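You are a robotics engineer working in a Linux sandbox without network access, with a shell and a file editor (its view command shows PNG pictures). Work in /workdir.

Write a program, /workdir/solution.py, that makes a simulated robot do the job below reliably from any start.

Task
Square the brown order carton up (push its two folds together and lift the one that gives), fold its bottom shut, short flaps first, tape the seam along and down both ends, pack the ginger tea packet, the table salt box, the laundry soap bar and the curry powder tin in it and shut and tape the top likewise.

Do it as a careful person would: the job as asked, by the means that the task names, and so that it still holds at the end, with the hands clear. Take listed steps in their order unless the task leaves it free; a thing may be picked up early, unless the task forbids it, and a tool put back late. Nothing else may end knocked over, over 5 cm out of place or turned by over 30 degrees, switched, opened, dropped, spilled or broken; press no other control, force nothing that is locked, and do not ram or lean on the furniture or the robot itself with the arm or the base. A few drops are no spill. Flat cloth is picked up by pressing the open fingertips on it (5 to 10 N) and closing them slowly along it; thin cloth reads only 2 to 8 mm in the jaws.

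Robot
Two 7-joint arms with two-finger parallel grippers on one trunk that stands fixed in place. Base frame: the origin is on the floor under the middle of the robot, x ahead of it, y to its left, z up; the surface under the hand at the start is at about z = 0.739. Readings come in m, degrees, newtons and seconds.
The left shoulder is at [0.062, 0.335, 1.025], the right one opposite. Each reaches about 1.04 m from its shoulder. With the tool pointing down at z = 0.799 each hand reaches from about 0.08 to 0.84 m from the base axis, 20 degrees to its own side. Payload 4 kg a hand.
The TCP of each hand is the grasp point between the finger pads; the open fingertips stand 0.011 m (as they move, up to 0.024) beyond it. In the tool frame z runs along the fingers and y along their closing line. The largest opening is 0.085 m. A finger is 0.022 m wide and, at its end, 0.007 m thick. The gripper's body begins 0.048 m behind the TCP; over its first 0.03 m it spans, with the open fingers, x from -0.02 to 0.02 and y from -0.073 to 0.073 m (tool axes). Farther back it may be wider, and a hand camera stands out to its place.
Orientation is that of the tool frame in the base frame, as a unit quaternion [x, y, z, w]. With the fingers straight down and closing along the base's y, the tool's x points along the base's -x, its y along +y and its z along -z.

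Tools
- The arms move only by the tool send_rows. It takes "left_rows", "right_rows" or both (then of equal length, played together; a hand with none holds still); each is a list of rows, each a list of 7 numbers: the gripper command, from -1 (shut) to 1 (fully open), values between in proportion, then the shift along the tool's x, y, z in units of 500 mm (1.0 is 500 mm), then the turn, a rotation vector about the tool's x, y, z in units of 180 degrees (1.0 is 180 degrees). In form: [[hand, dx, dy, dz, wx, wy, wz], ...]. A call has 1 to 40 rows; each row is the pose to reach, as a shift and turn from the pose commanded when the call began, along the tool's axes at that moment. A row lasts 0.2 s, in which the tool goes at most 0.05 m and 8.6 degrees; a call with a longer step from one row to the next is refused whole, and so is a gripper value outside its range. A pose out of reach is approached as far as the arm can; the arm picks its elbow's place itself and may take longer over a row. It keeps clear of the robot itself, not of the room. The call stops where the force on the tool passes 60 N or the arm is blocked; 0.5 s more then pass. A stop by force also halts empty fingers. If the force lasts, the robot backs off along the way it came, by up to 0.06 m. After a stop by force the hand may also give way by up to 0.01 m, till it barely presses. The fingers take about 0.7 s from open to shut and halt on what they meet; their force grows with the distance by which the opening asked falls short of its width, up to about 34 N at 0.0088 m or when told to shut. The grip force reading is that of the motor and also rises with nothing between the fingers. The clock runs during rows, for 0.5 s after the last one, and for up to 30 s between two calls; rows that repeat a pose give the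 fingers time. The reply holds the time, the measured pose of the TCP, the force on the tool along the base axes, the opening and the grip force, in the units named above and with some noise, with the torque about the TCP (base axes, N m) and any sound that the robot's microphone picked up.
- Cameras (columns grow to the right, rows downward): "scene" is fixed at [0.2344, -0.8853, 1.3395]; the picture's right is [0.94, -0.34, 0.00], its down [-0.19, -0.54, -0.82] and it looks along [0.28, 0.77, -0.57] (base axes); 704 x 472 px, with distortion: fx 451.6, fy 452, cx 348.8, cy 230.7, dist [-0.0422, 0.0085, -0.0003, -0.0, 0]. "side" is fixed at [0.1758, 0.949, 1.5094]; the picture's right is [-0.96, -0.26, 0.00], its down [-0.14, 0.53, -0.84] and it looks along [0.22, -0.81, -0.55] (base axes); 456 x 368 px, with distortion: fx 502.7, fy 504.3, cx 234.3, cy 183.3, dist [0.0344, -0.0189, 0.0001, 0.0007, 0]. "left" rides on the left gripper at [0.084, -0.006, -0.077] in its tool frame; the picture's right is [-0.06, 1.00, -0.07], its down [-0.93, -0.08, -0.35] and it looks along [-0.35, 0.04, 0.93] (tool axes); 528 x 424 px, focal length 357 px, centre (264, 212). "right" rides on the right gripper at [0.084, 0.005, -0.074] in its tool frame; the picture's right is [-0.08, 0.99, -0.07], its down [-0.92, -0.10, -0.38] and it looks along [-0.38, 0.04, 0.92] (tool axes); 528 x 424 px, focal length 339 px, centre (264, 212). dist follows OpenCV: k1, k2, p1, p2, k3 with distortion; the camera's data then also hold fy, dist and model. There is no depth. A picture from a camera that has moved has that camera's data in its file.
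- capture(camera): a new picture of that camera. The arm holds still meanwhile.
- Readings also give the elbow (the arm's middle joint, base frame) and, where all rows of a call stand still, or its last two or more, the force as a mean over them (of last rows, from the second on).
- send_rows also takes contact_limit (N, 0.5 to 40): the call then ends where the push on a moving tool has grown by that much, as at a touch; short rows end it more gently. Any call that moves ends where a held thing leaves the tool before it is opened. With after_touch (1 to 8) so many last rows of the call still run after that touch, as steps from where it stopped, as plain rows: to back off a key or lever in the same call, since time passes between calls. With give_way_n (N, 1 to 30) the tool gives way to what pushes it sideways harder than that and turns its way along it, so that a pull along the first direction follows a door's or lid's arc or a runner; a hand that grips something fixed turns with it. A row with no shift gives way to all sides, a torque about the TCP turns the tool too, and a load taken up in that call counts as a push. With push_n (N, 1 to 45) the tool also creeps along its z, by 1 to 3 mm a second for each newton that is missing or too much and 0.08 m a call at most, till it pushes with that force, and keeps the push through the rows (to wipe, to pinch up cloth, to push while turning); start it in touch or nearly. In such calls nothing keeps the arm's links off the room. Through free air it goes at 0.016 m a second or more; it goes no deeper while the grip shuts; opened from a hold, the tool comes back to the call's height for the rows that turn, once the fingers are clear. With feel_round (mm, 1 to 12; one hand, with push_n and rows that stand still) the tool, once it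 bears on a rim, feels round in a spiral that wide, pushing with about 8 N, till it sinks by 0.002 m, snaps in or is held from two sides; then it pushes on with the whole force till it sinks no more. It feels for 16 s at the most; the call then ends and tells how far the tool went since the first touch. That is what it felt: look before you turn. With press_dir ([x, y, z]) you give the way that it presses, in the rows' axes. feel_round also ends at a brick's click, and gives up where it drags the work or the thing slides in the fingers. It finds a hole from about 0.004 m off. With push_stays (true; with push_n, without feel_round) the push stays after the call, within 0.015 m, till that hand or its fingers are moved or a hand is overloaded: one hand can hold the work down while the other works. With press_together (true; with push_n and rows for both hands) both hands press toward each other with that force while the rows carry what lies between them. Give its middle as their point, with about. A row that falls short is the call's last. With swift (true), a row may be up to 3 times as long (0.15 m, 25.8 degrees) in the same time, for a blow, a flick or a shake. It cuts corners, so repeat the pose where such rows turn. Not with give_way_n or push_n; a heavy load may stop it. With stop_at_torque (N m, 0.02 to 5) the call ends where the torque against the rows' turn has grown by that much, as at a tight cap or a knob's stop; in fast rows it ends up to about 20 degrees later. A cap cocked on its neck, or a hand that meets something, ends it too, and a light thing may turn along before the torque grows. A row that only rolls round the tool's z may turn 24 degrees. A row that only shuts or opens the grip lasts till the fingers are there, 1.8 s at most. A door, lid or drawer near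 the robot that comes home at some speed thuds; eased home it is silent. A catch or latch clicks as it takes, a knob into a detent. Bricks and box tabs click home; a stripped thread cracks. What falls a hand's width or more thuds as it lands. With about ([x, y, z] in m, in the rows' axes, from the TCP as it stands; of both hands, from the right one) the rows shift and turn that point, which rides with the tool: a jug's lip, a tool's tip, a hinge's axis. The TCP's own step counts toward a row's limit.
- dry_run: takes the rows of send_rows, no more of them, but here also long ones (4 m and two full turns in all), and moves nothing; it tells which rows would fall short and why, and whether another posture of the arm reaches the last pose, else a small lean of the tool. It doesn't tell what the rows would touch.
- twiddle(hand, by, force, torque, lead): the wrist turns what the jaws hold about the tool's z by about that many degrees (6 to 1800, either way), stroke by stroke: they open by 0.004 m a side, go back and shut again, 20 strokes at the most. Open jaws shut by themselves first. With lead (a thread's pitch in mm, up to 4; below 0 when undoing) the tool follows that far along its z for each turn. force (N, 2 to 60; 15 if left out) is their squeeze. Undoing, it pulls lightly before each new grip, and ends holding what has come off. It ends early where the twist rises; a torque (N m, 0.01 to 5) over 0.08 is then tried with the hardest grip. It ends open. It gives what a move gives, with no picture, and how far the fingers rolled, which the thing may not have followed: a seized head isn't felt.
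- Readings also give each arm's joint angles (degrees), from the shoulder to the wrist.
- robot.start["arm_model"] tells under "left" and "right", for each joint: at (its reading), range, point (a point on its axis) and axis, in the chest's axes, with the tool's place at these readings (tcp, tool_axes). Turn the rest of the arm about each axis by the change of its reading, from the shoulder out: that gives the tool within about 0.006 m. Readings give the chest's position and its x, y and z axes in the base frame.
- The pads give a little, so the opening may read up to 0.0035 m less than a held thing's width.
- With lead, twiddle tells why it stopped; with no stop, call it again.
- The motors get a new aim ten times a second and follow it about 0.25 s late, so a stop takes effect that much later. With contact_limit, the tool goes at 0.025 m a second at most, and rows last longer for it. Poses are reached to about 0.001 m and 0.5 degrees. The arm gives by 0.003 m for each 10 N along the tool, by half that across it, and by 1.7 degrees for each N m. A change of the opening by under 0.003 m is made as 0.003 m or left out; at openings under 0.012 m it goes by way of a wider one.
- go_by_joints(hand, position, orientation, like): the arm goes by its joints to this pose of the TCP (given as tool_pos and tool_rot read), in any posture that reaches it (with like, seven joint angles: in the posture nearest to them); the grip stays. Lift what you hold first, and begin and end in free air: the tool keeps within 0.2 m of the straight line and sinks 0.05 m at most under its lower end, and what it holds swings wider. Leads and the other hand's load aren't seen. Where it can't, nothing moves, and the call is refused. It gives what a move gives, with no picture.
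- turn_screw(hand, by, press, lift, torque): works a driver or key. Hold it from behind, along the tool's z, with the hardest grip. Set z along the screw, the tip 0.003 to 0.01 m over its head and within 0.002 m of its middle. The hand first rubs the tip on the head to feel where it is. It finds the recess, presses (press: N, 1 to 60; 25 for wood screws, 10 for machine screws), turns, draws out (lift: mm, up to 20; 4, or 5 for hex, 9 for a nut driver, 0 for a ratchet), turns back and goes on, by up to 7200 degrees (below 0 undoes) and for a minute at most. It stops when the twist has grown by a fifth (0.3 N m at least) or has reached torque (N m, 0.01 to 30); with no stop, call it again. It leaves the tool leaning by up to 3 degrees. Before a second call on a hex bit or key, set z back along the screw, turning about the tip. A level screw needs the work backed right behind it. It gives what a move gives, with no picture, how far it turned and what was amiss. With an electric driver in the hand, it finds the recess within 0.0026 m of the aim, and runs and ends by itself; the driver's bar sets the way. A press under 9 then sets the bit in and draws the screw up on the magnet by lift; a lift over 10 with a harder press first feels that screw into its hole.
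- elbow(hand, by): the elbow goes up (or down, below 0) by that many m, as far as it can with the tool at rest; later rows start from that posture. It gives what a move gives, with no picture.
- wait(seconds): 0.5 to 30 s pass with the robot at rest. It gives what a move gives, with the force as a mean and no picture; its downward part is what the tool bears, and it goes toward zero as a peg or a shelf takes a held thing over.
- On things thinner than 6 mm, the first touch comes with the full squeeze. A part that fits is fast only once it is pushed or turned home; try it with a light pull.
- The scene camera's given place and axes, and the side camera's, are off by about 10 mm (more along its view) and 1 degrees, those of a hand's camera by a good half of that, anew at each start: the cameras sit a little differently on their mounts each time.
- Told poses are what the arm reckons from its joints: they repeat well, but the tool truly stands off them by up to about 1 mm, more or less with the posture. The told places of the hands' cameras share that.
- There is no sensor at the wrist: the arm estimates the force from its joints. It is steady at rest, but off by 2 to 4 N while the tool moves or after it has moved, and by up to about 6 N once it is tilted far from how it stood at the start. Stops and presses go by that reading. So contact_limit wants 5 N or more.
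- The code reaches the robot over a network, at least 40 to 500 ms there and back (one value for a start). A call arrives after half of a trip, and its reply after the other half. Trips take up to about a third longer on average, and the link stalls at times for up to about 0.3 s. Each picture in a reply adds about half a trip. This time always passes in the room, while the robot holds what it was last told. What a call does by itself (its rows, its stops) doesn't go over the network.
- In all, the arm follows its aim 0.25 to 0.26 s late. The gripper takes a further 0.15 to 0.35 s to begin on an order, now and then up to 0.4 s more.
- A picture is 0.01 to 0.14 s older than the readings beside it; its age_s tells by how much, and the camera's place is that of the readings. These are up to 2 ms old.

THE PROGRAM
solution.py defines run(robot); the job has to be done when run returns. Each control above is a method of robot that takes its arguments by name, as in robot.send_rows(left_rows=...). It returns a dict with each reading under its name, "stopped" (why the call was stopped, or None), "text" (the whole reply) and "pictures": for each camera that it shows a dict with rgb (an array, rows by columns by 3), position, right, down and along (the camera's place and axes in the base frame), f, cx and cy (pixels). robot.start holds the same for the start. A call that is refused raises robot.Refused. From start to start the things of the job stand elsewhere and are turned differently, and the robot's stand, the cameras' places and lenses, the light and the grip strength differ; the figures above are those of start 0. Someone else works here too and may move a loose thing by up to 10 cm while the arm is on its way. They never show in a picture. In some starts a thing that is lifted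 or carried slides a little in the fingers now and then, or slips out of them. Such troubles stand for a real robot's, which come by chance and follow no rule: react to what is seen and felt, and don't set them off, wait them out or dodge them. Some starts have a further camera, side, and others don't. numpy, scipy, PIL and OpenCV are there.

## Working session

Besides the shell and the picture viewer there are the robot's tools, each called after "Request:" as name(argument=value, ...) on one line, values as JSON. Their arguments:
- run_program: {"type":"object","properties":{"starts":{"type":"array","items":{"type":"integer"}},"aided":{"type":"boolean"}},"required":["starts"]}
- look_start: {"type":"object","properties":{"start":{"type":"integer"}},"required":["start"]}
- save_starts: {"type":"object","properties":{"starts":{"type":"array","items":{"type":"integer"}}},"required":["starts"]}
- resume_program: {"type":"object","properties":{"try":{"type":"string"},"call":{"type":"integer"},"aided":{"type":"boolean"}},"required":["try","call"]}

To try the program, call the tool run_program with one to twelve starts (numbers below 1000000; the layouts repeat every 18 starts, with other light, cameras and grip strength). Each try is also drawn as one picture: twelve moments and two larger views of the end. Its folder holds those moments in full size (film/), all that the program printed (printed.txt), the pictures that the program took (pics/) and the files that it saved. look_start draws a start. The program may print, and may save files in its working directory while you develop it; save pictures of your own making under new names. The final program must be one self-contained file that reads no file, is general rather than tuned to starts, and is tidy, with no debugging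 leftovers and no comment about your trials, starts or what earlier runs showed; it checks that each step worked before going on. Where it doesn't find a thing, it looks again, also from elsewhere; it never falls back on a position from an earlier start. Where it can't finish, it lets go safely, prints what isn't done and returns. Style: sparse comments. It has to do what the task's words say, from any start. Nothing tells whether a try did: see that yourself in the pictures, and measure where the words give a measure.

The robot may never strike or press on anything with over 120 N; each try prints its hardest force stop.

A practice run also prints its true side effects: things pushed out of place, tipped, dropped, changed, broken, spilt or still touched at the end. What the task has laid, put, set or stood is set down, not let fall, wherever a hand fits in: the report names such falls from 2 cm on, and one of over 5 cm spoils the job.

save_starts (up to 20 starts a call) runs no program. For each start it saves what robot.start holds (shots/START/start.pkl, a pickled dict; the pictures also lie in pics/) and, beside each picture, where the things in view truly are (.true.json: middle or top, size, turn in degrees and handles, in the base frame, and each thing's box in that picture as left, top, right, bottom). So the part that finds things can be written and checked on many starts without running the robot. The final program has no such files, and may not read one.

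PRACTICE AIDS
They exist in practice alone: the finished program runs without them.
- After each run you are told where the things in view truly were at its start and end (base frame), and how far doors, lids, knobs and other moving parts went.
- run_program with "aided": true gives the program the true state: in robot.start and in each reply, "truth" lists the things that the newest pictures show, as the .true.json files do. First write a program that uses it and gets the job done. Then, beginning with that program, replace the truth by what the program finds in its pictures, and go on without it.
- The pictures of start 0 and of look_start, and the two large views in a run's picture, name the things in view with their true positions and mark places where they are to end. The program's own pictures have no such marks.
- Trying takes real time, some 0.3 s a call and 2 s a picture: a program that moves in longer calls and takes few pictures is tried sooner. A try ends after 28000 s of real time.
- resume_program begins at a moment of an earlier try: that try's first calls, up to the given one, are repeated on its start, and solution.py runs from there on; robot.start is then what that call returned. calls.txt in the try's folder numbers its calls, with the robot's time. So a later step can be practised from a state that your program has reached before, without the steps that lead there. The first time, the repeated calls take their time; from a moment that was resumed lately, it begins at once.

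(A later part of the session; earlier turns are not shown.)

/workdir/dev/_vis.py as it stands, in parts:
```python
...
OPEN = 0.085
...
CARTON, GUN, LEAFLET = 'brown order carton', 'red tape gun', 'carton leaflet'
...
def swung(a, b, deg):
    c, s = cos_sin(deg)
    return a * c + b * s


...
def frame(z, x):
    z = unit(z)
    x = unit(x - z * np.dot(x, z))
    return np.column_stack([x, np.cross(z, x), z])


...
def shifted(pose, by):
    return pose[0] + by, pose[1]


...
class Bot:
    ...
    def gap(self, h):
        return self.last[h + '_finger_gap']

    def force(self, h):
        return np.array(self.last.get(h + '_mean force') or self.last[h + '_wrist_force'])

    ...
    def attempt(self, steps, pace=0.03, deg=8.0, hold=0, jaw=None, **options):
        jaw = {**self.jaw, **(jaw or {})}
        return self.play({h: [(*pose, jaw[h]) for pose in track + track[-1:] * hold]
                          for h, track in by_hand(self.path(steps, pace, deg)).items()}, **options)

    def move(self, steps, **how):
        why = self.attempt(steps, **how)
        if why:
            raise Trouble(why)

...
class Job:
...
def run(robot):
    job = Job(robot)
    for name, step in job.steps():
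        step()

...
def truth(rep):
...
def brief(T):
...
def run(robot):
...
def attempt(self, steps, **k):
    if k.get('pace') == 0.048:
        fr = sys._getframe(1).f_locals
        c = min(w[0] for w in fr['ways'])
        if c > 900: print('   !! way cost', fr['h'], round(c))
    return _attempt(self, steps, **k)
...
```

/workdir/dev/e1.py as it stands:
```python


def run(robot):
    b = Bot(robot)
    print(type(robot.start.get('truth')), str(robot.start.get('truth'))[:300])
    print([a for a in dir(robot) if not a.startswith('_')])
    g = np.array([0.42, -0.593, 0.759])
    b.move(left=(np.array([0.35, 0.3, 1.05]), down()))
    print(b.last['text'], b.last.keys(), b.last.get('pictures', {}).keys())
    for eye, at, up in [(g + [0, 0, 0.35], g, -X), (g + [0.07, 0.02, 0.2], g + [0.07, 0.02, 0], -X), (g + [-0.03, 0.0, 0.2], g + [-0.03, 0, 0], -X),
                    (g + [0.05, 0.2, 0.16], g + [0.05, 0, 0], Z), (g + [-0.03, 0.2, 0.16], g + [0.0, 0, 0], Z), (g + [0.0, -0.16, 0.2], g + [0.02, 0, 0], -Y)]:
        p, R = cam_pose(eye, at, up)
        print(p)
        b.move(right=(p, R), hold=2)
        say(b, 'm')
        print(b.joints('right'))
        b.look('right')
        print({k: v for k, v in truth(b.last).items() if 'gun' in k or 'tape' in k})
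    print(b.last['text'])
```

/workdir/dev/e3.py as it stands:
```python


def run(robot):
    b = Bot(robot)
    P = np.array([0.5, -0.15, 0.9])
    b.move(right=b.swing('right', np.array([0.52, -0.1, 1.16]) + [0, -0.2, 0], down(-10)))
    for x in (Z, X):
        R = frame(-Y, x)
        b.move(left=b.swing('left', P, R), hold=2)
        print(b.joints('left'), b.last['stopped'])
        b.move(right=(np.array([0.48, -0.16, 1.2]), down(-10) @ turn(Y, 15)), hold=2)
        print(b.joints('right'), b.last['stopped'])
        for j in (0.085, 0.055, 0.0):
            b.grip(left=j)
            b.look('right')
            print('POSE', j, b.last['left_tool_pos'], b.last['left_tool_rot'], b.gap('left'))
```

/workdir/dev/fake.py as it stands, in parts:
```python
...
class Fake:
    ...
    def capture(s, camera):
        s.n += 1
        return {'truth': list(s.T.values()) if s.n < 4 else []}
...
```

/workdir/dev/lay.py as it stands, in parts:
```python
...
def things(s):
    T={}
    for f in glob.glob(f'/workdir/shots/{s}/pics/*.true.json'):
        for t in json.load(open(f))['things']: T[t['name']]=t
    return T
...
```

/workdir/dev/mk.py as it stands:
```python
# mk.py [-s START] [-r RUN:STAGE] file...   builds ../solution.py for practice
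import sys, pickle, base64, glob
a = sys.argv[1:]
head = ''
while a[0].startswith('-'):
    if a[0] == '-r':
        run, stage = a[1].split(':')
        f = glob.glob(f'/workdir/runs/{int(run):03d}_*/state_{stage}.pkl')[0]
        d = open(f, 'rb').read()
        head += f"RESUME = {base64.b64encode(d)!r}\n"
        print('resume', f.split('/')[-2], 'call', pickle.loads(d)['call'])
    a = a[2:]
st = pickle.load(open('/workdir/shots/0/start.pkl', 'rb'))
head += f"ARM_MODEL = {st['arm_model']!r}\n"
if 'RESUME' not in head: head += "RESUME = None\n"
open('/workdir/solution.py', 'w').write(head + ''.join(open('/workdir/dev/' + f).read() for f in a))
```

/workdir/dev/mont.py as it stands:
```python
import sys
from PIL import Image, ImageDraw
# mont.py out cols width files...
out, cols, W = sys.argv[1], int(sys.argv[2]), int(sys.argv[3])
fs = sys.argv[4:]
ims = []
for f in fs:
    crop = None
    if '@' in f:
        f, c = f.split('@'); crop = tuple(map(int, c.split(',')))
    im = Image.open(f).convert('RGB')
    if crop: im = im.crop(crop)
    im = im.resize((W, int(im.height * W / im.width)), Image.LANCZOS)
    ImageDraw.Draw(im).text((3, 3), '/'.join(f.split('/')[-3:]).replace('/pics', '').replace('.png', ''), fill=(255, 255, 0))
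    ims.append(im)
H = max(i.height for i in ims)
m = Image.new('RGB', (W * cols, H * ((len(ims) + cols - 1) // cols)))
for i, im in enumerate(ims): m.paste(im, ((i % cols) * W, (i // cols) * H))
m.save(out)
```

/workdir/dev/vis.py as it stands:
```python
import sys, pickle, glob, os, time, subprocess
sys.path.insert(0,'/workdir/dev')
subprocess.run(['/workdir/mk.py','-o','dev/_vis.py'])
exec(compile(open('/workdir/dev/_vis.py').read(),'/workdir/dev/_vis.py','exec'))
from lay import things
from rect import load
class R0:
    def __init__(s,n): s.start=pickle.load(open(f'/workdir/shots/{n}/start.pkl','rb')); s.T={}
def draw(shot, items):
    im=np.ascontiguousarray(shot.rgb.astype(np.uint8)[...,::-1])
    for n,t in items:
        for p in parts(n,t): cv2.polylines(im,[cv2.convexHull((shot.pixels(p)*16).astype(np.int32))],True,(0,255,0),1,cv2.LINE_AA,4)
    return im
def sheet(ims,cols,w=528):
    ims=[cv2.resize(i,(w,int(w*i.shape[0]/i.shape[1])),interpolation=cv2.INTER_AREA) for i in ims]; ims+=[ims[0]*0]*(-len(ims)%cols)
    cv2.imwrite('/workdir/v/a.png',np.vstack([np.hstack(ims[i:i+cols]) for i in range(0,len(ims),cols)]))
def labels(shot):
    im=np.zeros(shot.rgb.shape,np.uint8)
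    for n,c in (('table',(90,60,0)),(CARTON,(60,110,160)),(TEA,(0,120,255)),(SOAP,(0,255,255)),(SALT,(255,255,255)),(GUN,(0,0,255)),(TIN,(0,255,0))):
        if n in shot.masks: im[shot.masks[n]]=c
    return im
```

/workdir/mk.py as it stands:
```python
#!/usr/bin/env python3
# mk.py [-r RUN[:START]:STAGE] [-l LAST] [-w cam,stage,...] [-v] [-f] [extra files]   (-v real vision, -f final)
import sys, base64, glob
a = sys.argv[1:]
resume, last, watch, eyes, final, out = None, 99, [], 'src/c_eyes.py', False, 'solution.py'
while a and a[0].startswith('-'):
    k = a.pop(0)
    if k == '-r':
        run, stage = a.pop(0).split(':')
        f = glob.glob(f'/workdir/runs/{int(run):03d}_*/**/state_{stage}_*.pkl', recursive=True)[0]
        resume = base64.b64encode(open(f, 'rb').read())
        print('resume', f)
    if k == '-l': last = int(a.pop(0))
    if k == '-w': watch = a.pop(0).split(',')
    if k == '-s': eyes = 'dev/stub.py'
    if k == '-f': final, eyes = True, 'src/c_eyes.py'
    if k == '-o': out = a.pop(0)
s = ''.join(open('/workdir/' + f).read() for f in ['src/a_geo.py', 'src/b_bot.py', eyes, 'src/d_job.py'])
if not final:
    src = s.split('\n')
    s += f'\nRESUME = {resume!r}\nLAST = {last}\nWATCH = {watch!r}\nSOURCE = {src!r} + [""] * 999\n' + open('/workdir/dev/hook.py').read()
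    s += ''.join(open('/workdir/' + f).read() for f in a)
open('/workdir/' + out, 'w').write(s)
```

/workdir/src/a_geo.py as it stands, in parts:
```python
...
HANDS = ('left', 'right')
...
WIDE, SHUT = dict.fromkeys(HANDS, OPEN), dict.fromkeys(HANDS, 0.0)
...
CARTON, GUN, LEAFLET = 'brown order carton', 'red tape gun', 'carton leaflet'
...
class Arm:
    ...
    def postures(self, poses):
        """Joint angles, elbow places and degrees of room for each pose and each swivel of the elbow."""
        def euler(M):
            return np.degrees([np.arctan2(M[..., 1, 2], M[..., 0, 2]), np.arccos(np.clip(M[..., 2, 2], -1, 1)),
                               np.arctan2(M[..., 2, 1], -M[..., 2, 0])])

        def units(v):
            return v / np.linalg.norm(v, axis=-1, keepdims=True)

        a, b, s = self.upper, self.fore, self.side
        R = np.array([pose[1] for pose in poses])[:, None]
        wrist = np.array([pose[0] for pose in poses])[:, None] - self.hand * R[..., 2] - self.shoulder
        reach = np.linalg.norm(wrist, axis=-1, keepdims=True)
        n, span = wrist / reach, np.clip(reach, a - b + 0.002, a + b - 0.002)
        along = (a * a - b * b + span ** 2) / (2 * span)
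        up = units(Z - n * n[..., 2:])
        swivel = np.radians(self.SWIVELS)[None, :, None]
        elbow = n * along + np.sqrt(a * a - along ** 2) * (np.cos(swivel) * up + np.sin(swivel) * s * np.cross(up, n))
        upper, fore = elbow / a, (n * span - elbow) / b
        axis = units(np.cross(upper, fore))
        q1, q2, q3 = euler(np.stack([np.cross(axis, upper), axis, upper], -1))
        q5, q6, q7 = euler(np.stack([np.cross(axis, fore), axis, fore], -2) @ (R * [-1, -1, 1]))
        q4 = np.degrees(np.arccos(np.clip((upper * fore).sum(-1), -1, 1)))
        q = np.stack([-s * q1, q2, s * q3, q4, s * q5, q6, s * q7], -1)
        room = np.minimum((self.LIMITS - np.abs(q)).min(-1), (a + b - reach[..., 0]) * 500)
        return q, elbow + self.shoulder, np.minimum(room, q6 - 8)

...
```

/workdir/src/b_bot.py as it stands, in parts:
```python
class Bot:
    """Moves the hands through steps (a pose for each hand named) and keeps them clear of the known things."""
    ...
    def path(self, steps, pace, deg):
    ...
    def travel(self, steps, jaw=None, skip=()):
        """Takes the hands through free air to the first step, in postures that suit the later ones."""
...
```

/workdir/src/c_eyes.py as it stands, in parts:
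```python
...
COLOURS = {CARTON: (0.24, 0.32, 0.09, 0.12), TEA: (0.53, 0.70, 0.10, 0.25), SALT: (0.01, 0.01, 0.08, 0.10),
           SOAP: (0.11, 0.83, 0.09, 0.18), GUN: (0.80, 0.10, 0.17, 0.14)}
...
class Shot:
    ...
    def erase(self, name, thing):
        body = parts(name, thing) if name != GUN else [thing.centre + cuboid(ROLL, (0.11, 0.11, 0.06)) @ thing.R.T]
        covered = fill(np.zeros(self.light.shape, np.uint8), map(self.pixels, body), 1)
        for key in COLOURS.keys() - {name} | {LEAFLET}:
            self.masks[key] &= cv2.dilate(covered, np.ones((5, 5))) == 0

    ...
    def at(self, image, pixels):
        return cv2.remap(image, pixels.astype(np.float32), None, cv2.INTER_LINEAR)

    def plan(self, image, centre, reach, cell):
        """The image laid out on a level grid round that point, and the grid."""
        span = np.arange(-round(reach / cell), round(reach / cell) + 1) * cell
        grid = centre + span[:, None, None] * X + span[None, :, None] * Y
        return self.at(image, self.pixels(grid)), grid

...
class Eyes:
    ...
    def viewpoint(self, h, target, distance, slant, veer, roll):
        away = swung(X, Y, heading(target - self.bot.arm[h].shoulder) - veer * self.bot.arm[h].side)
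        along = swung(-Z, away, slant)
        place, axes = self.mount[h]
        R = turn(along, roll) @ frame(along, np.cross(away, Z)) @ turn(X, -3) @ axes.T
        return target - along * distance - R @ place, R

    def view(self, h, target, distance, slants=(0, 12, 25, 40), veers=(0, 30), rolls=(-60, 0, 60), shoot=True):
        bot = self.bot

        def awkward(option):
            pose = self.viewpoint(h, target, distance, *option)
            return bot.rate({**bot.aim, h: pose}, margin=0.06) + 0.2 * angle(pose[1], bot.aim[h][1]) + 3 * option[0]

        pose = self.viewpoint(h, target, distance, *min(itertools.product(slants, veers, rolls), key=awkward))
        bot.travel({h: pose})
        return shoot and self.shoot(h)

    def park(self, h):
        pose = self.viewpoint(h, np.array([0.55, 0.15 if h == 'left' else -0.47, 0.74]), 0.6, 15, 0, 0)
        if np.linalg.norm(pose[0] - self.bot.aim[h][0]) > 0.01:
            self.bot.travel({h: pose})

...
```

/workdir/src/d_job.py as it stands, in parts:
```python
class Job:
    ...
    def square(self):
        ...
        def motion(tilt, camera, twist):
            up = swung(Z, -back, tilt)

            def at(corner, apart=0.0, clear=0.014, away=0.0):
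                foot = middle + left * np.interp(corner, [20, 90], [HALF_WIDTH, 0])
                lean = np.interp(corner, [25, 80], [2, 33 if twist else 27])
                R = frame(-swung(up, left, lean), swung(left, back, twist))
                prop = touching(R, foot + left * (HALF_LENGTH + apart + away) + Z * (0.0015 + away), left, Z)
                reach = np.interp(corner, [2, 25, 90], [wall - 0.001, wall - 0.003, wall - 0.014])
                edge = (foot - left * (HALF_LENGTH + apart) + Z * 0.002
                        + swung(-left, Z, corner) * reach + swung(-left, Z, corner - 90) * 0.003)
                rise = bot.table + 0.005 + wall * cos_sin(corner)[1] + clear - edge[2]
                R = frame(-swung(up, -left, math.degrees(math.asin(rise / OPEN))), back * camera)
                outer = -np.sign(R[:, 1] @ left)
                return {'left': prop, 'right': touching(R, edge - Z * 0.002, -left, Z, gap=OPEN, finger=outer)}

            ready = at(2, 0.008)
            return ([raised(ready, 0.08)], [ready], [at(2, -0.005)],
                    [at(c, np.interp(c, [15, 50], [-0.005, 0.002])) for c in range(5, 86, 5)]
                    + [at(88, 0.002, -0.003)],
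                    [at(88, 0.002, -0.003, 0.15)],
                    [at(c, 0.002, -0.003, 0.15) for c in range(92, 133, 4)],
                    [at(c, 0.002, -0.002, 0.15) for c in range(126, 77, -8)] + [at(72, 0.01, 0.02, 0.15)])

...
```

View /workdir/v/a.png

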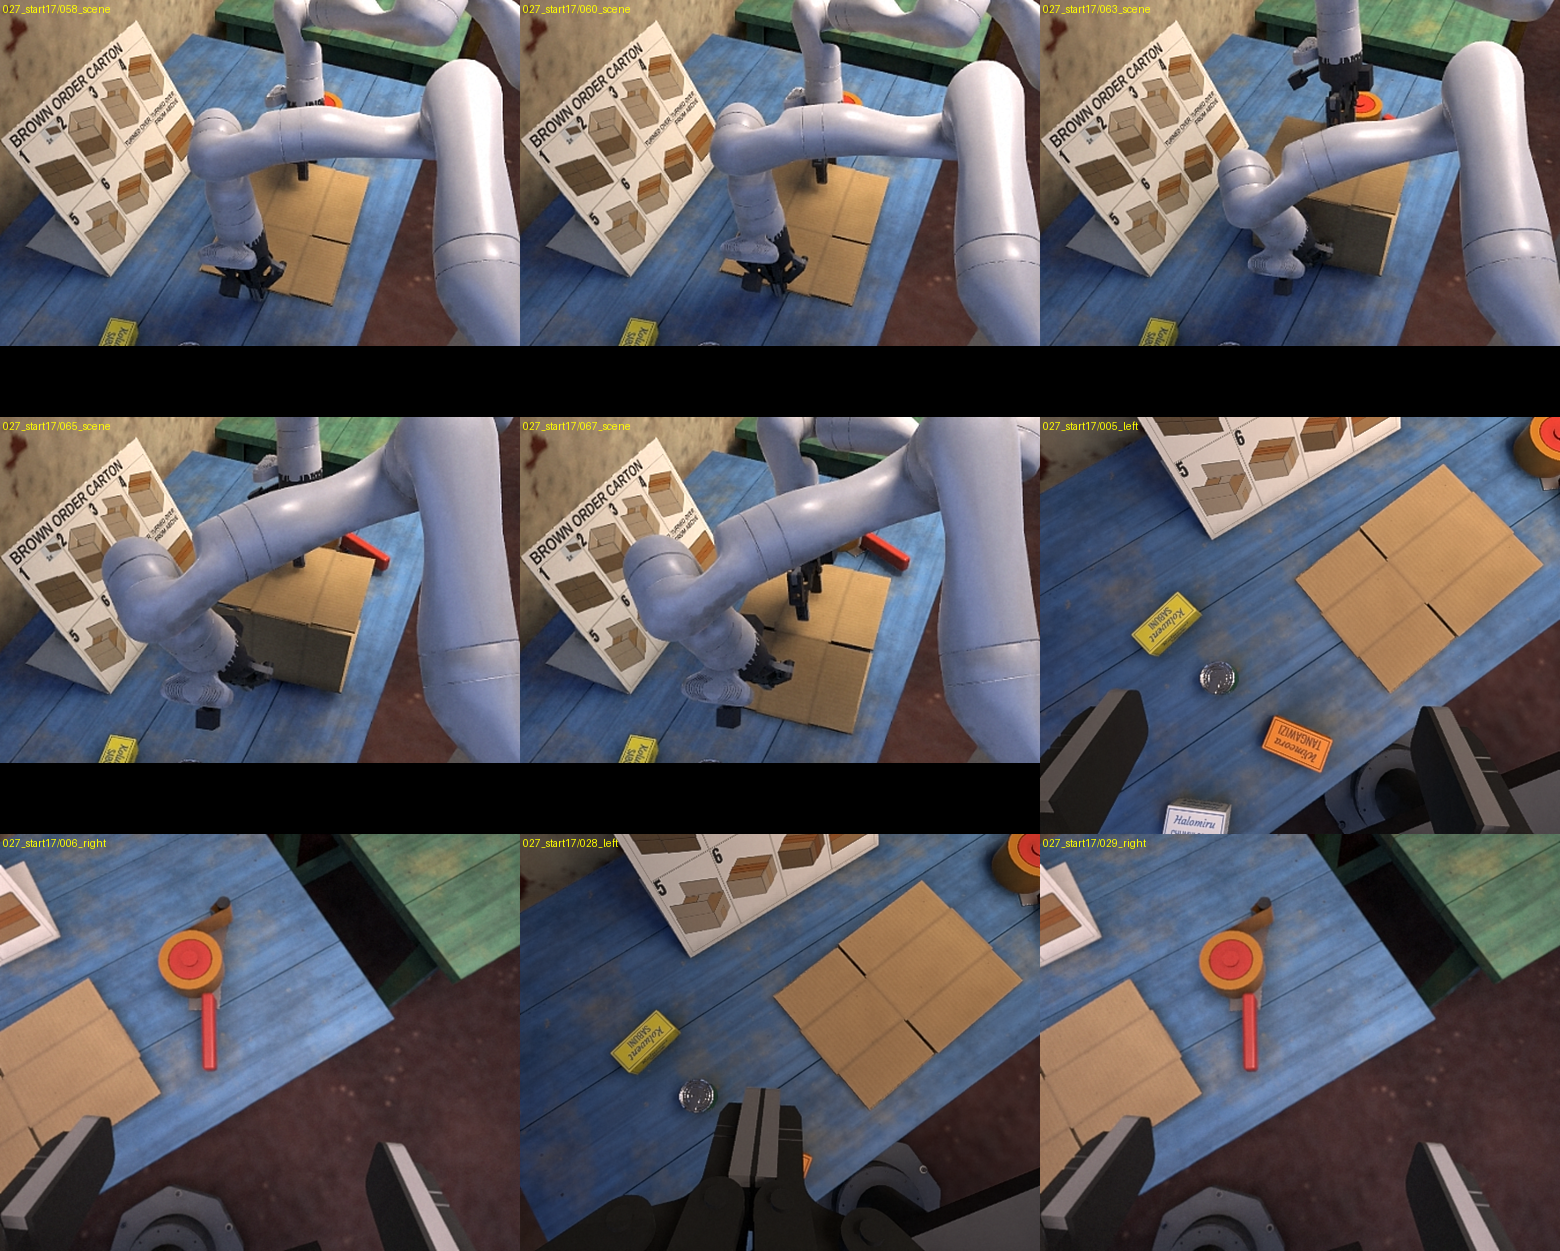

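```bash
cd /workdir && python3 - <<'E'
import re
def sub(f,a,b,n=1):
    s=open(f).read(); assert s.count(a)>=1,(f,a); open(f,'w').write(s.replace(a,b) if n==0 else s.replace(a,b,n))
open('dev/ed.py','w').write('''def sub(f, a, b, n=1):
    f = {'a': 'src/a_geo.py', 'b': 'src/b_bot.py', 'c': 'src/c_eyes.py', 'd': 'src/d_job.py', 'h': 'dev/hook.py'}.get(f, f)
    s = open('/workdir/' + f).read()
    assert s.count(a) == 1 or (n == 0 and s.count(a)), (f, s.count(a), a)
    open('/workdir/' + f, 'w').write(s.replace(a, b))
''')
exec(open('dev/ed.py').read())
sub('a',"""        return q, elbow + self.shoulder, np.minimum(room, q6 - 8)""","""        forward = np.degrees(np.arccos(n[..., 2]) - np.arccos(along[..., 0] / a))
        return q, elbow + self.shoulder, np.minimum(np.minimum(room, q6 - 8), forward + 10)""")
sub('c',"""        pose = self.viewpoint(h, np.array([0.55, 0.15 if h == 'left' else -0.47, 0.74]), 0.6, 15, 0, 0)
        if np.linalg.norm(pose[0] - self.bot.aim[h][0]) > 0.01:
            self.bot.travel({h: pose})""","""        pose = self.viewpoint(h, np.array([0.58, 0.17 if h == 'left' else -0.47, 0.74]), 0.6, -4, 0, 0)
        if np.linalg.norm(pose[0] - self.bot.aim[h][0]) > 0.01:
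            self.bot.travel({h: pose}, WIDE)""")
sub('c',"        bot.travel({h: pose})\n","        bot.travel({h: pose}, WIDE)\n")
sub('c',"COLOURS.keys() - {name} | {LEAFLET}","(COLOURS.keys() | {LEAFLET}) - {name}")
sub('d',"lean = np.interp(corner, [25, 80], [2, 33 if twist else 27])","lean = np.interp(corner, [25, 95], [2, 42 if twist else 35])")
sub('d',"""                    + [at(88, 0.002, -0.003)],
                    [at(88, 0.002, -0.003, 0.15)],
                    [at(c, 0.002, -0.003, 0.15) for c in range(92, 133, 4)],""","""                    + [at(92, 0.002, -0.004), at(100, 0.002, -0.006)],
                    [at(100, 0.002, -0.006, 0.15)],
                    [at(c, 0.002, np.interp(c, [110, 130], [-0.006, -0.003]), 0.15) for c in range(104, 133, 4)],""")
E
./mk.py -l 4 -w scene,square,tumble,line_up && python3 - <<'E'
import sys; sys.path.insert(0,'/workdir')
exec(open('/workdir/dev/vis.py').read())
bot=Bot(R0(17)); e=Eyes(bot)
print(bot.robot.start['arm_model']['left']['range'])
for h in HANDS:
    pose = e.viewpoint(h, np.array([0.58, 0.17 if h == 'left' else -0.47, 0.74]), 0.6, -4, 0, 0)
    print(pose[0], bot.arm[h].plan([pose])[:2])
E
```

```text
[[-175.0, 175.0], [-126.0, 126.0], [-175.0, 175.0], [2.0, 145.0], [-175.0, 175.0], [-117.0, 117.0], [-175.0, 175.0]]
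[0.582 0.178 1.237] (np.float64(0.0), array([[ -7.366,  20.273, -39.875,  54.352,  15.949,  87.006,  -6.185]]))
[ 0.572 -0.461  1.243] (np.float64(0.9794839037605139), array([[-31.561,  22.142, -35.979,  48.143,  18.99 ,  95.99 , -15.97 ]]))
```

Request:
run_program(starts=[17], aided=true)

```text
start 17: the program ran to its end; ended at 90 s after 35 calls; force stops 0; side effects: order carton right is still touched; order carton left is still touched; picture: runs/028_start17/film.png
truly, at the start (base frame, m): brown order carton middle [0.515, 0.007, 0.746], turned -71.0 degrees; ginger tea packet middle [0.343, 0.229, 0.762], turned 49.0 degrees; brown order carton inside top [0.473, -0.008, 0.822], turned -71.0 degrees; table salt box middle [0.285, 0.405, 0.764], turned -116.0 degrees; laundry soap bar middle [0.591, 0.37, 0.761], turned 117.0 degrees; curry powder tin middle [0.476, 0.312, 0.765], turned -131.0 degrees; brown order carton back bottom flap middle [0.48, -0.164, 0.755], turned to 0.0 degrees (shut 90.0, open 0.0); brown order carton front bottom flap middle [0.431, -0.023, 0.746], turned to 0.0 degrees (shut 90.0, open 0.0); brown order carton left bottom flap middle [0.425, 0.007, 0.752], turned to 0.0 degrees (shut 90.0, open 0.0); brown order carton back wall middle [0.564, -0.135, 0.755], turned to 178.0 degrees (shut 90.0, open 0.0); brown order carton right bottom flap middle [0.494, -0.191, 0.748], turned to -0.0 degrees (shut 90.0, open 0.0); brown order carton left wall middle [0.505, 0.035, 0.752], turned to 2.0 degrees (shut 90.0, open 0.0); brown order carton right wall middle [0.574, -0.164, 0.748], turned to 2.0 degrees (shut 90.0, open 0.0); brown order carton back top flap middle [0.648, -0.106, 0.755], turned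 to 0.0 degrees (shut 90.0, open 0.0); brown order carton left top flap middle [0.585, 0.063, 0.752], turned to 0.0 degrees (shut 90.0, open 0.0); brown order carton front top flap middle [0.599, 0.036, 0.746], turned to 0.0 degrees (shut 90.0, open 0.0)
truly, at the end (base frame, m): brown order carton middle [0.528, -0.024, 0.791], turned -74.0 degrees; ginger tea packet middle [0.343, 0.229, 0.762], turned 49.0 degrees; brown order carton inside top [0.475, -0.012, 0.861], turned -74.0 degrees; table salt box middle [0.285, 0.405, 0.764], turned -116.0 degrees; laundry soap bar middle [0.591, 0.37, 0.761], turned 117.0 degrees; curry powder tin middle [0.476, 0.312, 0.765], turned -131.0 degrees; brown order carton right wall middle [0.574, -0.184, 0.861], turned to 5.1 degrees (shut 90.0, open 0.0); brown order carton back wall middle [0.565, -0.153, 0.86], turned to 174.9 degrees (shut 90.0, open 0.0); brown order carton left wall middle [0.519, 0.006, 0.79], turned to 5.1 degrees (shut 90.0, open 0.0); brown order carton right bottom flap middle [0.493, -0.208, 0.858], turned to -0.0 degrees (shut 90.0, open 0.0); brown order carton right top flap middle [0.656, -0.159, 0.863], turned to -0.0 degrees (shut 90.0, open 0.0); brown order carton back bottom flap middle [0.48, -0.178, 0.857], turned to 0.0 degrees (shut 90.0, open 0.0); brown order carton back top flap middle [0.65, -0.127, 0.863], turned to 0.0 degrees (shut 90.0, open 0.0); brown order carton left top flap middle [0.6, 0.031, 0.792], turned to 0.0 degrees (shut 90.0, open 0.0); brown order carton left bottom flap middle [0.438, -0.018, 0.787], turned to 0.0 degrees (shut 90.0, open 0.0); brown order carton front top flap middle [0.613, 0.001, 0.793], turned to 0.0 degrees (shut 90.0, open 0.0)
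truly, parts that move: brown order carton back bottom flap turns from 90 (shut) to 0 (open) degrees: 0 at the start, 0 to 0 on the way, 0 at the end; brown order carton front bottom flap turns from 90 (shut) to 0 (open) degrees: 0 at the start, 0 to 0 on the way, 0 at the end; brown order carton left bottom flap turns from 90 (shut) to 0 (open) degrees: 0 at the start, 0 to 0 on the way, 0 at the end; brown order carton back wall turns from 90 (shut) to 0 (open) degrees: 178 at the start, 174.9 to 178 on the way, 174.9 at the end; brown order carton right bottom flap turns from 90 (shut) to 0 (open) degrees: -0 at the start, -0 to -0 on the way, -0 at the end; brown order carton left wall turns from 90 (shut) to 0 (open) degrees: 2 at the start, 2 to 5.1 on the way, 5.1 at the end; brown order carton right wall turns from 90 (shut) to 0 (open) degrees: 2 at the start, 2 to 5.1 on the way, 5.1 at the end; brown order carton back top flap turns from 90 (shut) to 0 (open) degrees: 0 at the start, 0 to 0 on the way, 0 at the end
 g0 q[  3  26 -14  70 -16  81  80]  
18 52s survey:travel   |r F[ 0 -2 -2] gap85 g0 q[ 51  17  11  81  16  70 -62]  
20 56s survey:travel   |r F[-2  0  0] gap85 g0 q[  1  20  27  49 -10  95   0]  
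   calibrated 0.65 [0.7, -6.1, 1.3, -0.32, -0.39, -0.26] [0.1, -1.5, -5.1, -0.19, -0.12, 0.22] brown orde err [ 0.7 -0.9  2. ] dy-0.4 corner 2.0 
   table 0.7442 [0.744, 0.786] ['s0.89', 's0.83', 's0.21', 's0.89', 's0.60', 's0.91', 's0.59'] brown orde err [ 0.1 -1.2  2. ] dy-0.4 corner 2.0 folds [0 0 0 0] | [0.515, 0.007, 0.746] y-71.0 t0; red tape g at [ 0.643 -0.379  0.773] y-12; carton lea at [0.813 0.06  0.876] y8; ginger tea err [0.3 2.6 0.2] dy-1.0; table salt err [-2.9  7.3  0.2] dy4.0; laundry so err [4.6 2.9 0.2] dy-1.0; curry powd err [10.6 -7.   0.2] dy41.0;
===== 1 make room for the carton call 22 cpu 7
   station [ 0.46  -0.11   0.764] 200 100 63 flat [ 0.539 -0.067  0.751] goods [0.32, 0.5, 0.45, 0.39]
===== 2 square the carton up call 22 cpu 7
23 64s square:travel   |l F[1 2 0] gap85 g0 q[-38  40 -58  95 -23  50  92]  
24 67s square:travel   |r F[-2  0  0] gap85 g0 q[-30  16 -13 108 -49  66 111]  
   find brown orde err [-0.5  2.5  2. ] dy-0.3 corner 2.0 folds [0 0 0 0] | [0.515, 0.007, 0.746] y-71.0 t0 moved [-0.  4.] 0 ['s0.94', 'f0.63']
   best square motion [(3, (-12, 1, 0)), (3, (-12, 1, 90)), (29, (0, 1, 0))]
27 72s square:travel   |r F[ 0  1 -1] gap85 g0 q[ 11  52  10  64 -18  80  22]  
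28 79s square:travel   |l F[2 0 0] gap0 g30 q[  29   39   16   92  -21   61 -113]  
29 81s square:bot.move(ready, pace=0.015)   |l F[0 0 1] gap0 g30 |r F[-1  0 -2] gap85 g0  
30 shot [0.515, 0.007, 0.746] y-71.0 t0
31 84s square:bot.move(push, pace=0.003, hold=2)   |l F[-2  3  1] gap0 g31 |r F[ 3 -3 -3] gap85 g0  
32 shot [0.515, 0.008, 0.746] y-71.0 t0
33 90s square:bot.move(lift, pace=0.01)   |l F[0 3 0] gap0 g30 q[  6  46  -7 105 -46  33 -85] |r F[ 0 -2  0] gap85 g0 q[ 13  47   8  62 -12  86  17] stopped in row 25 (right hand): the arm was blocked; the commanded pose is now the measured one 
34 shot rw:5 [0.528, -0.025, 0.791] y-74.0 t21
Traceback (most recent call last):
  File "solution.py", line 1194, in run
    step()
    ~~~~^^
  File "solution.py", line 831, in square
    bot.move(lift, pace=0.01)
    ~~~~~~~~^^^^^^^^^^^^^^^^^
  File "solution.py", line 350, in move
    raise Trouble(why)
<run_path>.Trouble: stopped in row 25 (right hand): the arm was blocked; the commanded pose is now the measured one

35 shot rw:5 [0.528, -0.024, 0.791] y-74.0 t21
```

```bash
cd /workdir && cat > p.sh <<'E'
#!/bin/bash
# p.sh [from-stage] : compact print of the last run(s)
n=${2:-$(ls runs | tail -1 | cut -d_ -f1)}
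for d in runs/${n}_*; do echo "## $d"; sed -n "/^===== ${1:-0} /,\$p" $d/printed.txt | grep -v ':travel .*\]  $' | sed 's/bot.move(//; s/, pace.*  |l/ |l/; s/, pace.*  |r/ |r/; s/the force on the tool changed by as much as was asked.*got/CONTACT/' | cut -c1-${W:-260}; done
E
chmod +x p.sh; W=500 ./p.sh
```

```text
## runs/028_start17
===== 0 find the things call 0 cpu 0
   table 0.74 [0.744, 0.786] ['s0.90', 's0.82', 's0.21', 's0.91', 's0.60', 's0.92', 's0.61'] brown orde err [-8.3 -5.3 -2.2] dy-1.0 corner 2.0 folds [0 0 0 0] | [0.515, 0.007, 0.746] y-71.0 t0; red tape g at [ 0.641 -0.38   0.769] y-12; carton lea at [0.818 0.062 0.872] y8; ginger tea err [-5.9  1.2 -4. ] dy-1.0; table salt err [-7.  8. -4.] dy2.0; laundry so err [ 2.6  1.4 -4. ] dy-1.0; curry powd err [ 1.6  4.7 -4. ] dy41.0;
   best feel_table motion [(605, ('left', -90)), (605, ('left', -45)), (605, ('left', 0))]
6 22s feel_table:near, hold=2)   |l F[1 1 0] gap0 g22  
7 24s feel_table:if not bot.attempt(below |l F[-1  0  2] gap0 g21 q[  8  43 -19 105  23  36  49] stopped in row 9 (left hand): CONTACT 
8 26s feel_table:above)   |l F[-1  1  0] gap0 g22  
9 28s feel_table:bot.settle(h, above[h])   |l F[-1  1  0] gap0 g22  
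   calibrated 0.65 [0.7, -6.1, 1.3, -0.32, -0.39, -0.26] [0.1, -1.5, -5.1, -0.19, -0.12, 0.22] brown orde err [ 0.7 -0.9  2. ] dy-0.4 corner 2.0 
   table 0.7442 [0.744, 0.786] ['s0.89', 's0.83', 's0.21', 's0.89', 's0.60', 's0.91', 's0.59'] brown orde err [ 0.1 -1.2  2. ] dy-0.4 corner 2.0 folds [0 0 0 0] | [0.515, 0.007, 0.746] y-71.0 t0; red tape g at [ 0.643 -0.379  0.773] y-12; carton lea at [0.813 0.06  0.876] y8; ginger tea err [0.3 2.6 0.2] dy-1.0; table salt err [-2.9  7.3  0.2] dy4.0; laundry so err [4.6 2.9 0.2] dy-1.0; curry powd err [10.6 -7.   0.2] dy41.0;
===== 1 make room for the carton call 22 cpu 7
   station [ 0.46  -0.11   0.764] 200 100 63 flat [ 0.539 -0.067  0.751] goods [0.32, 0.5, 0.45, 0.39]
===== 2 square the carton up call 22 cpu 7
   find brown orde err [-0.5  2.5  2. ] dy-0.3 corner 2.0 folds [0 0 0 0] | [0.515, 0.007, 0.746] y-71.0 t0 moved [-0.  4.] 0 ['s0.94', 'f0.63']
   best square motion [(3, (-12, 1, 0)), (3, (-12, 1, 90)), (29, (0, 1, 0))]
29 81s square:ready |l F[0 0 1] gap0 g30 |r F[-1  0 -2] gap85 g0  
30 shot [0.515, 0.007, 0.746] y-71.0 t0
31 84s square:push |l F[-2  3  1] gap0 g31 |r F[ 3 -3 -3] gap85 g0  
32 shot [0.515, 0.008, 0.746] y-71.0 t0
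33 90s square:lift |l F[0 3 0] gap0 g30 q[  6  46  -7 105 -46  33 -85] |r F[ 0 -2  0] gap85 g0 q[ 13  47   8  62 -12  86  17] stopped in row 25 (right hand): the arm was blocked; the commanded pose is now the measured one 
34 shot rw:5 [0.528, -0.025, 0.791] y-74.0 t21
Traceback (most recent call last):
  File "solution.py", line 1194, in run
    step()
    ~~~~^^
  File "solution.py", line 831, in square
    lift, pace=0.01)
    ~~~~~~~~^^^^^^^^^^^^^^^^^
  File "solution.py", line 350, in move
    raise Trouble(why)
<run_path>.Trouble: stopped in row 25 (right hand): the arm was blocked; the commanded pose is now the measured one

35 shot rw:5 [0.528, -0.024, 0.791] y-74.0 t21
```

```bash
cd /workdir && cp -r runs/028_start17 keep/ && P=runs/028_start17; ls $P/pics | grep scene.png; python3 dev/mont.py v/a.png 3 520 $(for f in $(ls $P/pics/*scene.png | tail -4 | head -3); do echo $f@280,30,580,300; done); grep -n "12 N\|push" dev/e1.py dev/e2.py dev/e3.py | head -20; sed -n 30,36p $P/calls.txt | cut -c1-400
```

```text
000_scene.png
041_scene.png
043_scene.png
046_scene.png
047_scene.png
30 81.5 s capture
31 83.6 s send_rows
32 83.8 s capture
33 89.5 s send_rows
34 89.7 s capture
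35 90.0 s capture
```

View /workdir/runs/028_start17/film.png

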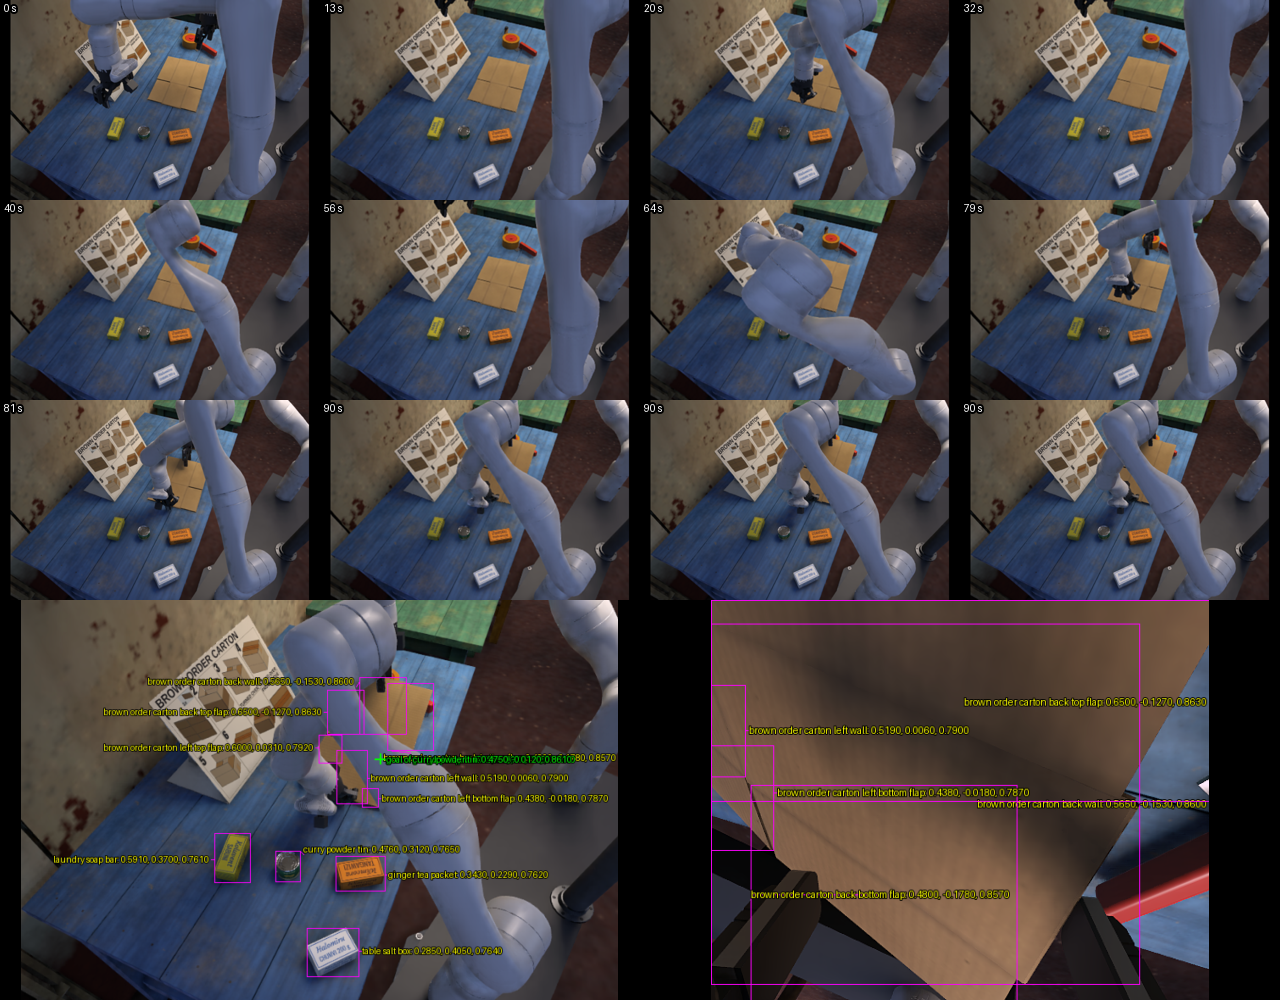

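```bash
cd /workdir && cat > dev/x1.py <<'E'

def square(self):
    bot = self.bot
    flat = self.things[CARTON]
    T = truth(bot.robot.capture(camera='scene'))
    bot.last = bot.robot.robot.start
    bot.aim = {h: bot.pose(h) for h in HANDS}
    bot.jaw = {'left': 0, 'right': OPEN}
    left = flat.R[:, 0]
    base = dict(bot.aim)
    def go(push, up):
        why = bot.attempt({'left': base['left'], 'right': shifted(base['right'], left * (0.016 + push) + Z * up)}, pace=0.004, hold=3)
        e = [((bot.pose(h)[0] - bot.aim[h][0]) @ left * 1000).round(1) for h in HANDS]
        T = truth(bot.robot.robot.capture(camera='scene'))
        print('  push', push, 'up', up, 'defl', e, 'F', [(bot.force(h) @ left).round(1) for h in HANDS], 'gap', bot.gap('right'), brief(T))
        return why
    for p, u in [(0, 0), (.006, 0), (.012, 0), (.018, 0), (.024, 0), (.024, .01), (.024, .02), (.026, .03), (.028, .04), (.03, .06), (.035, .08)]:
        if go(p, u): break
Job.square = square
E
./mk.py -r 28:2 -l 2 dev/x1.py; cat dev/e2.py | head -40
```

```text
resume /workdir/runs/028_start17/state_2_22.pkl


def run(robot):
    b = Bot(robot)
    T = truth(robot.start)
    c = T['brown order carton']
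    z0 = c['foot_top_z'][0]
    o = np.r_[c['centre'][:2], z0]
    u = -turn(Z, c['yaw']) @ X
    v = np.cross(u, Z)
    def tipL(s, h, tilt=0):
        t = math.radians(tilt)
        R = frame(-Z * math.cos(t) - u * math.sin(t), u)
        return o + u * s + Z * (h + 0.022 * math.sin(t)) - R[:, 2] * 0.0212 + R[:, 0] * 0.011, R
    def tipR(s, h):
        R = frame(-Z, -u)
        return o + u * s + Z * h - R[:, 2] * 0.0212 + R[:, 0] * 0.011, R
    b.move(left=b.swing('left', *tipL(0.125, 0.2)), right=b.swing('right', *tipR(-0.275, 0.2)), jaw=dict(left=0.05, right=0.05))
    print(b.joints('left'), b.joints('right'))
    b.move(left=tipL(0.125, 0.02), right=tipR(-0.275, 0.02))
    b.move(left=tipL(0.105, 0.002), right=tipR(-0.262, 0.002), step=0.01)
    b.move(right=tipR(-0.24, 0.002), opts=dict(contact_limit=6))
    say(b, 'R in')
    s0 = (b.pose('right')[0] - tipR(0, 0)[0]) @ u
    print('s0', s0)
    show(b)
    for a, e in [(2, 8), (8, 15), (15, 30), (30, 60), (60, 90), (90, 80), (80, 70), (70, 60), (60, 45)]:
        ts = np.linspace(a, e, 8)
        b.move(right=[tipR(s0 + 0.152 * (1 - math.cos(t)), 0.002 + 0.138 * math.sin(t) - 0.005) for t in np.radians(ts)],
               left=[tipL(0.105, 0.002, float(np.interp(t, [30, 80], [0, 25])) if e > a else 25) for t in ts], hold=3)
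        say(b, f'arc {e}')
        show(b)
```

Request:
resume_program(try="028_start17", call=29, aided=true)

```text
start 17: the program ran to its end; ended at 106 s after 24 calls; force stops 0; side effects: order carton right is still touched; order carton left is still touched; picture: runs/029_start17/film.png
truly, at the start (base frame, m): brown order carton middle [0.515, 0.007, 0.746], turned -71.0 degrees; ginger tea packet middle [0.343, 0.229, 0.762], turned 49.0 degrees; brown order carton inside top [0.473, -0.008, 0.822], turned -71.0 degrees; table salt box middle [0.285, 0.405, 0.764], turned -116.0 degrees; laundry soap bar middle [0.591, 0.37, 0.761], turned 117.0 degrees; curry powder tin middle [0.476, 0.312, 0.765], turned -131.0 degrees; brown order carton back bottom flap middle [0.48, -0.164, 0.755], turned to 0.0 degrees (shut 90.0, open 0.0); brown order carton front bottom flap middle [0.431, -0.023, 0.746], turned to 0.0 degrees (shut 90.0, open 0.0); brown order carton left bottom flap middle [0.425, 0.007, 0.752], turned to 0.0 degrees (shut 90.0, open 0.0); brown order carton back wall middle [0.564, -0.135, 0.755], turned to 178.0 degrees (shut 90.0, open 0.0); brown order carton right bottom flap middle [0.494, -0.191, 0.748], turned to -0.0 degrees (shut 90.0, open 0.0); brown order carton left wall middle [0.505, 0.035, 0.752], turned to 2.0 degrees (shut 90.0, open 0.0); brown order carton right wall middle [0.574, -0.164, 0.748], turned to 2.0 degrees (shut 90.0, open 0.0); brown order carton back top flap middle [0.648, -0.106, 0.755], turned to 0.0 degrees (shut 90.0, open 0.0); brown order carton left top flap middle [0.585, 0.063, 0.752], turned to 0.0 degrees (shut 90.0, open 0.0); brown order carton front top flap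 middle [0.599, 0.036, 0.746], turned to 0.0 degrees (shut 90.0, open 0.0)
truly, at the end (base frame, m): brown order carton middle [0.506, 0.028, 0.77], turned -70.0 degrees; ginger tea packet middle [0.343, 0.229, 0.762], turned 49.0 degrees; brown order carton inside top [0.458, 0.03, 0.845], turned -70.0 degrees; table salt box middle [0.285, 0.405, 0.764], turned -116.0 degrees; laundry soap bar middle [0.591, 0.37, 0.761], turned 117.0 degrees; curry powder tin middle [0.476, 0.312, 0.765], turned -131.0 degrees; brown order carton right wall middle [0.565, -0.136, 0.814], turned to 2.1 degrees (shut 90.0, open 0.0); brown order carton back wall middle [0.555, -0.107, 0.814], turned to 177.9 degrees (shut 90.0, open 0.0); brown order carton left wall middle [0.496, 0.057, 0.769], turned to 2.1 degrees (shut 90.0, open 0.0); brown order carton right top flap middle [0.645, -0.108, 0.814], turned to -0.0 degrees (shut 90.0, open 0.0); brown order carton right bottom flap middle [0.485, -0.165, 0.814], turned to -0.0 degrees (shut 90.0, open 0.0); brown order carton left top flap middle [0.576, 0.086, 0.769], turned to 0.0 degrees (shut 90.0, open 0.0); brown order carton back top flap middle [0.639, -0.077, 0.814], turned to 0.0 degrees (shut 90.0, open 0.0); brown order carton back bottom flap middle [0.471, -0.137, 0.814], turned to 0.0 degrees (shut 90.0, open 0.0); brown order carton left bottom flap middle [0.416, 0.028, 0.769], turned to 0.0 degrees (shut 90.0, open 0.0); brown order carton front top flap middle [0.59, 0.058, 0.77], turned to 0.0 degrees (shut 90.0, open 0.0)
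truly, parts that move: brown order carton back bottom flap turns from 90 (shut) to 0 (open) degrees: 0 at the start, 0 to 0 on the way, 0 at the end; brown order carton front bottom flap turns from 90 (shut) to 0 (open) degrees: 0 at the start, 0 to 0 on the way, 0 at the end; brown order carton left bottom flap turns from 90 (shut) to 0 (open) degrees: 0 at the start, 0 to 0 on the way, 0 at the end; brown order carton back wall turns from 90 (shut) to 0 (open) degrees: 178 at the start, 177.9 to 178 on the way, 177.9 at the end; brown order carton right bottom flap turns from 90 (shut) to 0 (open) degrees: -0 at the start, -0 to -0 on the way, -0 at the end; brown order carton left wall turns from 90 (shut) to 0 (open) degrees: 2 at the start, 2 to 2.1 on the way, 2.1 at the end; brown order carton right wall turns from 90 (shut) to 0 (open) degrees: 2 at the start, 2 to 2.1 on the way, 2.1 at the end; brown order carton back top flap turns from 90 (shut) to 0 (open) degrees: 0 at the start, 0 to 0 on the way, 0 at the end
===== 2 square the carton up call 22 cpu 0
23 shot [0.515, 0.007, 0.746] y-71.0 t0
24 84s square:   |l F[0 0 1] gap0 g30 |r F[ 1  0 -2] gap85 g0  
  push 0 up 0 defl [np.float64(-0.0), np.float64(-0.1)] F [np.float64(0.2), np.float64(-0.1)] gap 0.0852 [0.512, 0.013, 0.746] y-71.0 t0
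25 86s square:   |l F[0 0 1] gap0 g30 |r F[ 0 -1 -1] gap85 g0  
  push 0.006 up 0 defl [np.float64(0.1), np.float64(-0.6)] F [np.float64(0.3), np.float64(-1.1)] gap 0.0852 [0.509, 0.018, 0.746] y-70.0 t0
26 88s square:   |l F[-1  3  1] gap0 g31 |r F[ 0 -6 -2] gap85 g1  
  push 0.012 up 0 defl [np.float64(2.1), np.float64(-3.7)] F [np.float64(3.5), np.float64(-6.3)] gap 0.0852 [0.508, 0.02, 0.746] y-70.0 t0
27 90s square:   |l F[-2  7  1] gap0 g31 |r F[ 3 -8 -3] gap86 g1  
  push 0.018 up 0 defl [np.float64(4.4), np.float64(-6.6)] F [np.float64(7.0), np.float64(-8.2)] gap 0.0856 [0.508, 0.023, 0.746] y-70.0 t0
28 91s square:   |l F[-4 10  2] gap0 g31 |r F[  2 -11   0] gap86 g1  
  push 0.024 up 0 defl [np.float64(6.6), np.float64(-10.5)] F [np.float64(10.5), np.float64(-11.1)] gap 0.0856 [0.507, 0.025, 0.746] y-70.0 t0
29 94s square:   |l F[-4 10  2] gap0 g31 |r F[  3 -12  -2] gap86 g0  
  push 0.024 up 0.01 defl [np.float64(7.0), np.float64(-9.9)] F [np.float64(11.1), np.float64(-11.9)] gap 0.0856 [0.507, 0.025, 0.749] y-70.0 t2
30 96s square:   |l F[-4 10  2] gap0 g31 |r F[  3 -12  -3] gap86 g1  
  push 0.024 up 0.02 defl [np.float64(7.0), np.float64(-9.3)] F [np.float64(11.3), np.float64(-12.6)] gap 0.0856 [0.507, 0.025, 0.752] y-70.0 t3
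31 98s square:   |l F[-4 11  2] gap0 g31 |r F[  2 -10   0] gap86 g0  
  push 0.026 up 0.03 defl [np.float64(7.3), np.float64(-10.2)] F [np.float64(11.6), np.float64(-10.0)] gap 0.0856 [0.507, 0.026, 0.755] y-70.0 t5
32 100s square:   |l F[-4 11  2] gap0 g31 |r F[  4 -13  -2] gap86 g1  
  push 0.028 up 0.04 defl [np.float64(7.5), np.float64(-10.6)] F [np.float64(11.9), np.float64(-14.1)] gap 0.0856 [0.507, 0.026, 0.758] y-70.0 t7
33 103s square:   |l F[-4 11  2] gap0 g31 |r F[  3 -12   0] gap86 g1  
  push 0.03 up 0.06 defl [np.float64(7.5), np.float64(-9.8)] F [np.float64(12.0), np.float64(-12.1)] gap 0.0856 [0.507, 0.027, 0.764] y-70.0 t10
34 106s square:   |l F[-5 12  2] gap0 g30 |r F[  3 -12   1] gap86 g1  
  push 0.035 up 0.08 defl [np.float64(7.8), np.float64(-10.1)] F [np.float64(12.4), np.float64(-12.0)] gap 0.0856 [0.506, 0.028, 0.77] y-70.0 t13
===== 3 end call 34 cpu 1
35 shot [0.506, 0.028, 0.77] y-70.0 t13
```

```bash
cd /workdir && cat > dev/x1.py <<'E'

def square(self):
    bot = self.bot
    bot.robot = bot.robot.robot
    bot.last = bot.robot.start
    bot.aim = {h: bot.pose(h) for h in HANDS}
    bot.jaw = {'left': 0, 'right': OPEN}
    for hl, ll, hr, lr in [(4, 6, 9.3, 10), (4, 6, 11, 10), (3, 5, 9.3, 10), (5, 6, 8, 10), (2.5, 4, 6, 10)]:
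        T = truth(bot.robot.capture(camera='scene'))
        c = T[CARTON]
        left = -swung(X, Y, c['yaw']); back = np.cross(left, Z)
        o = np.r_[c['centre'][:2], 0.744]
        RL = frame(-swung(Z, left, ll), left)
        RR = frame(-swung(Z, -left, lr), back)
        sg = -np.sign(RR[:, 1] @ left)
        def at(push, up=0):
            return {'left': (o + left * (0.105 - push / 2) + Z * hl / 1000 - RL @ [-0.011, 0, 0.024], RL),
                    'right': (o - left * (0.255 - push / 2) + Z * (hr / 1000 + up) - RR @ [0, sg * OPEN / 2, 0.011], RR)}
        bot.attempt(at(-0.02), pace=0.01)
        s = f'{hl} {ll} {hr} {lr}:'
        for p, u in [(0, 0), (.008, 0), (.016, 0), (.024, 0), (.024, .005), (.032, 0.005), (.04, .005), (.04, .015), (.05, .015)]:
            why = bot.attempt(at(p, u), pace=0.003, hold=3)
            e = [round(float((bot.pose(h)[0] - bot.aim[h][0]) @ left * 1000)) for h in HANDS]
            T = truth(bot.robot.capture(camera='scene'))
            w = T[CARTON + ' right wall']['now']
            s += f" [{p*1000:.0f},{u*1000:.0f}] d{e} F{bot.force('left') @ left:.0f} c{w:.1f} t{T[CARTON]['tilt']}" + (' STOP' if why else '')
            if why or w > 10: break
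        print(s)
        bot.attempt(at(-0.02), pace=0.005)
Job.square = square
E
./mk.py -r 28:2 -l 2 dev/x1.py
```

```text
resume /workdir/runs/028_start17/state_2_22.pkl
```

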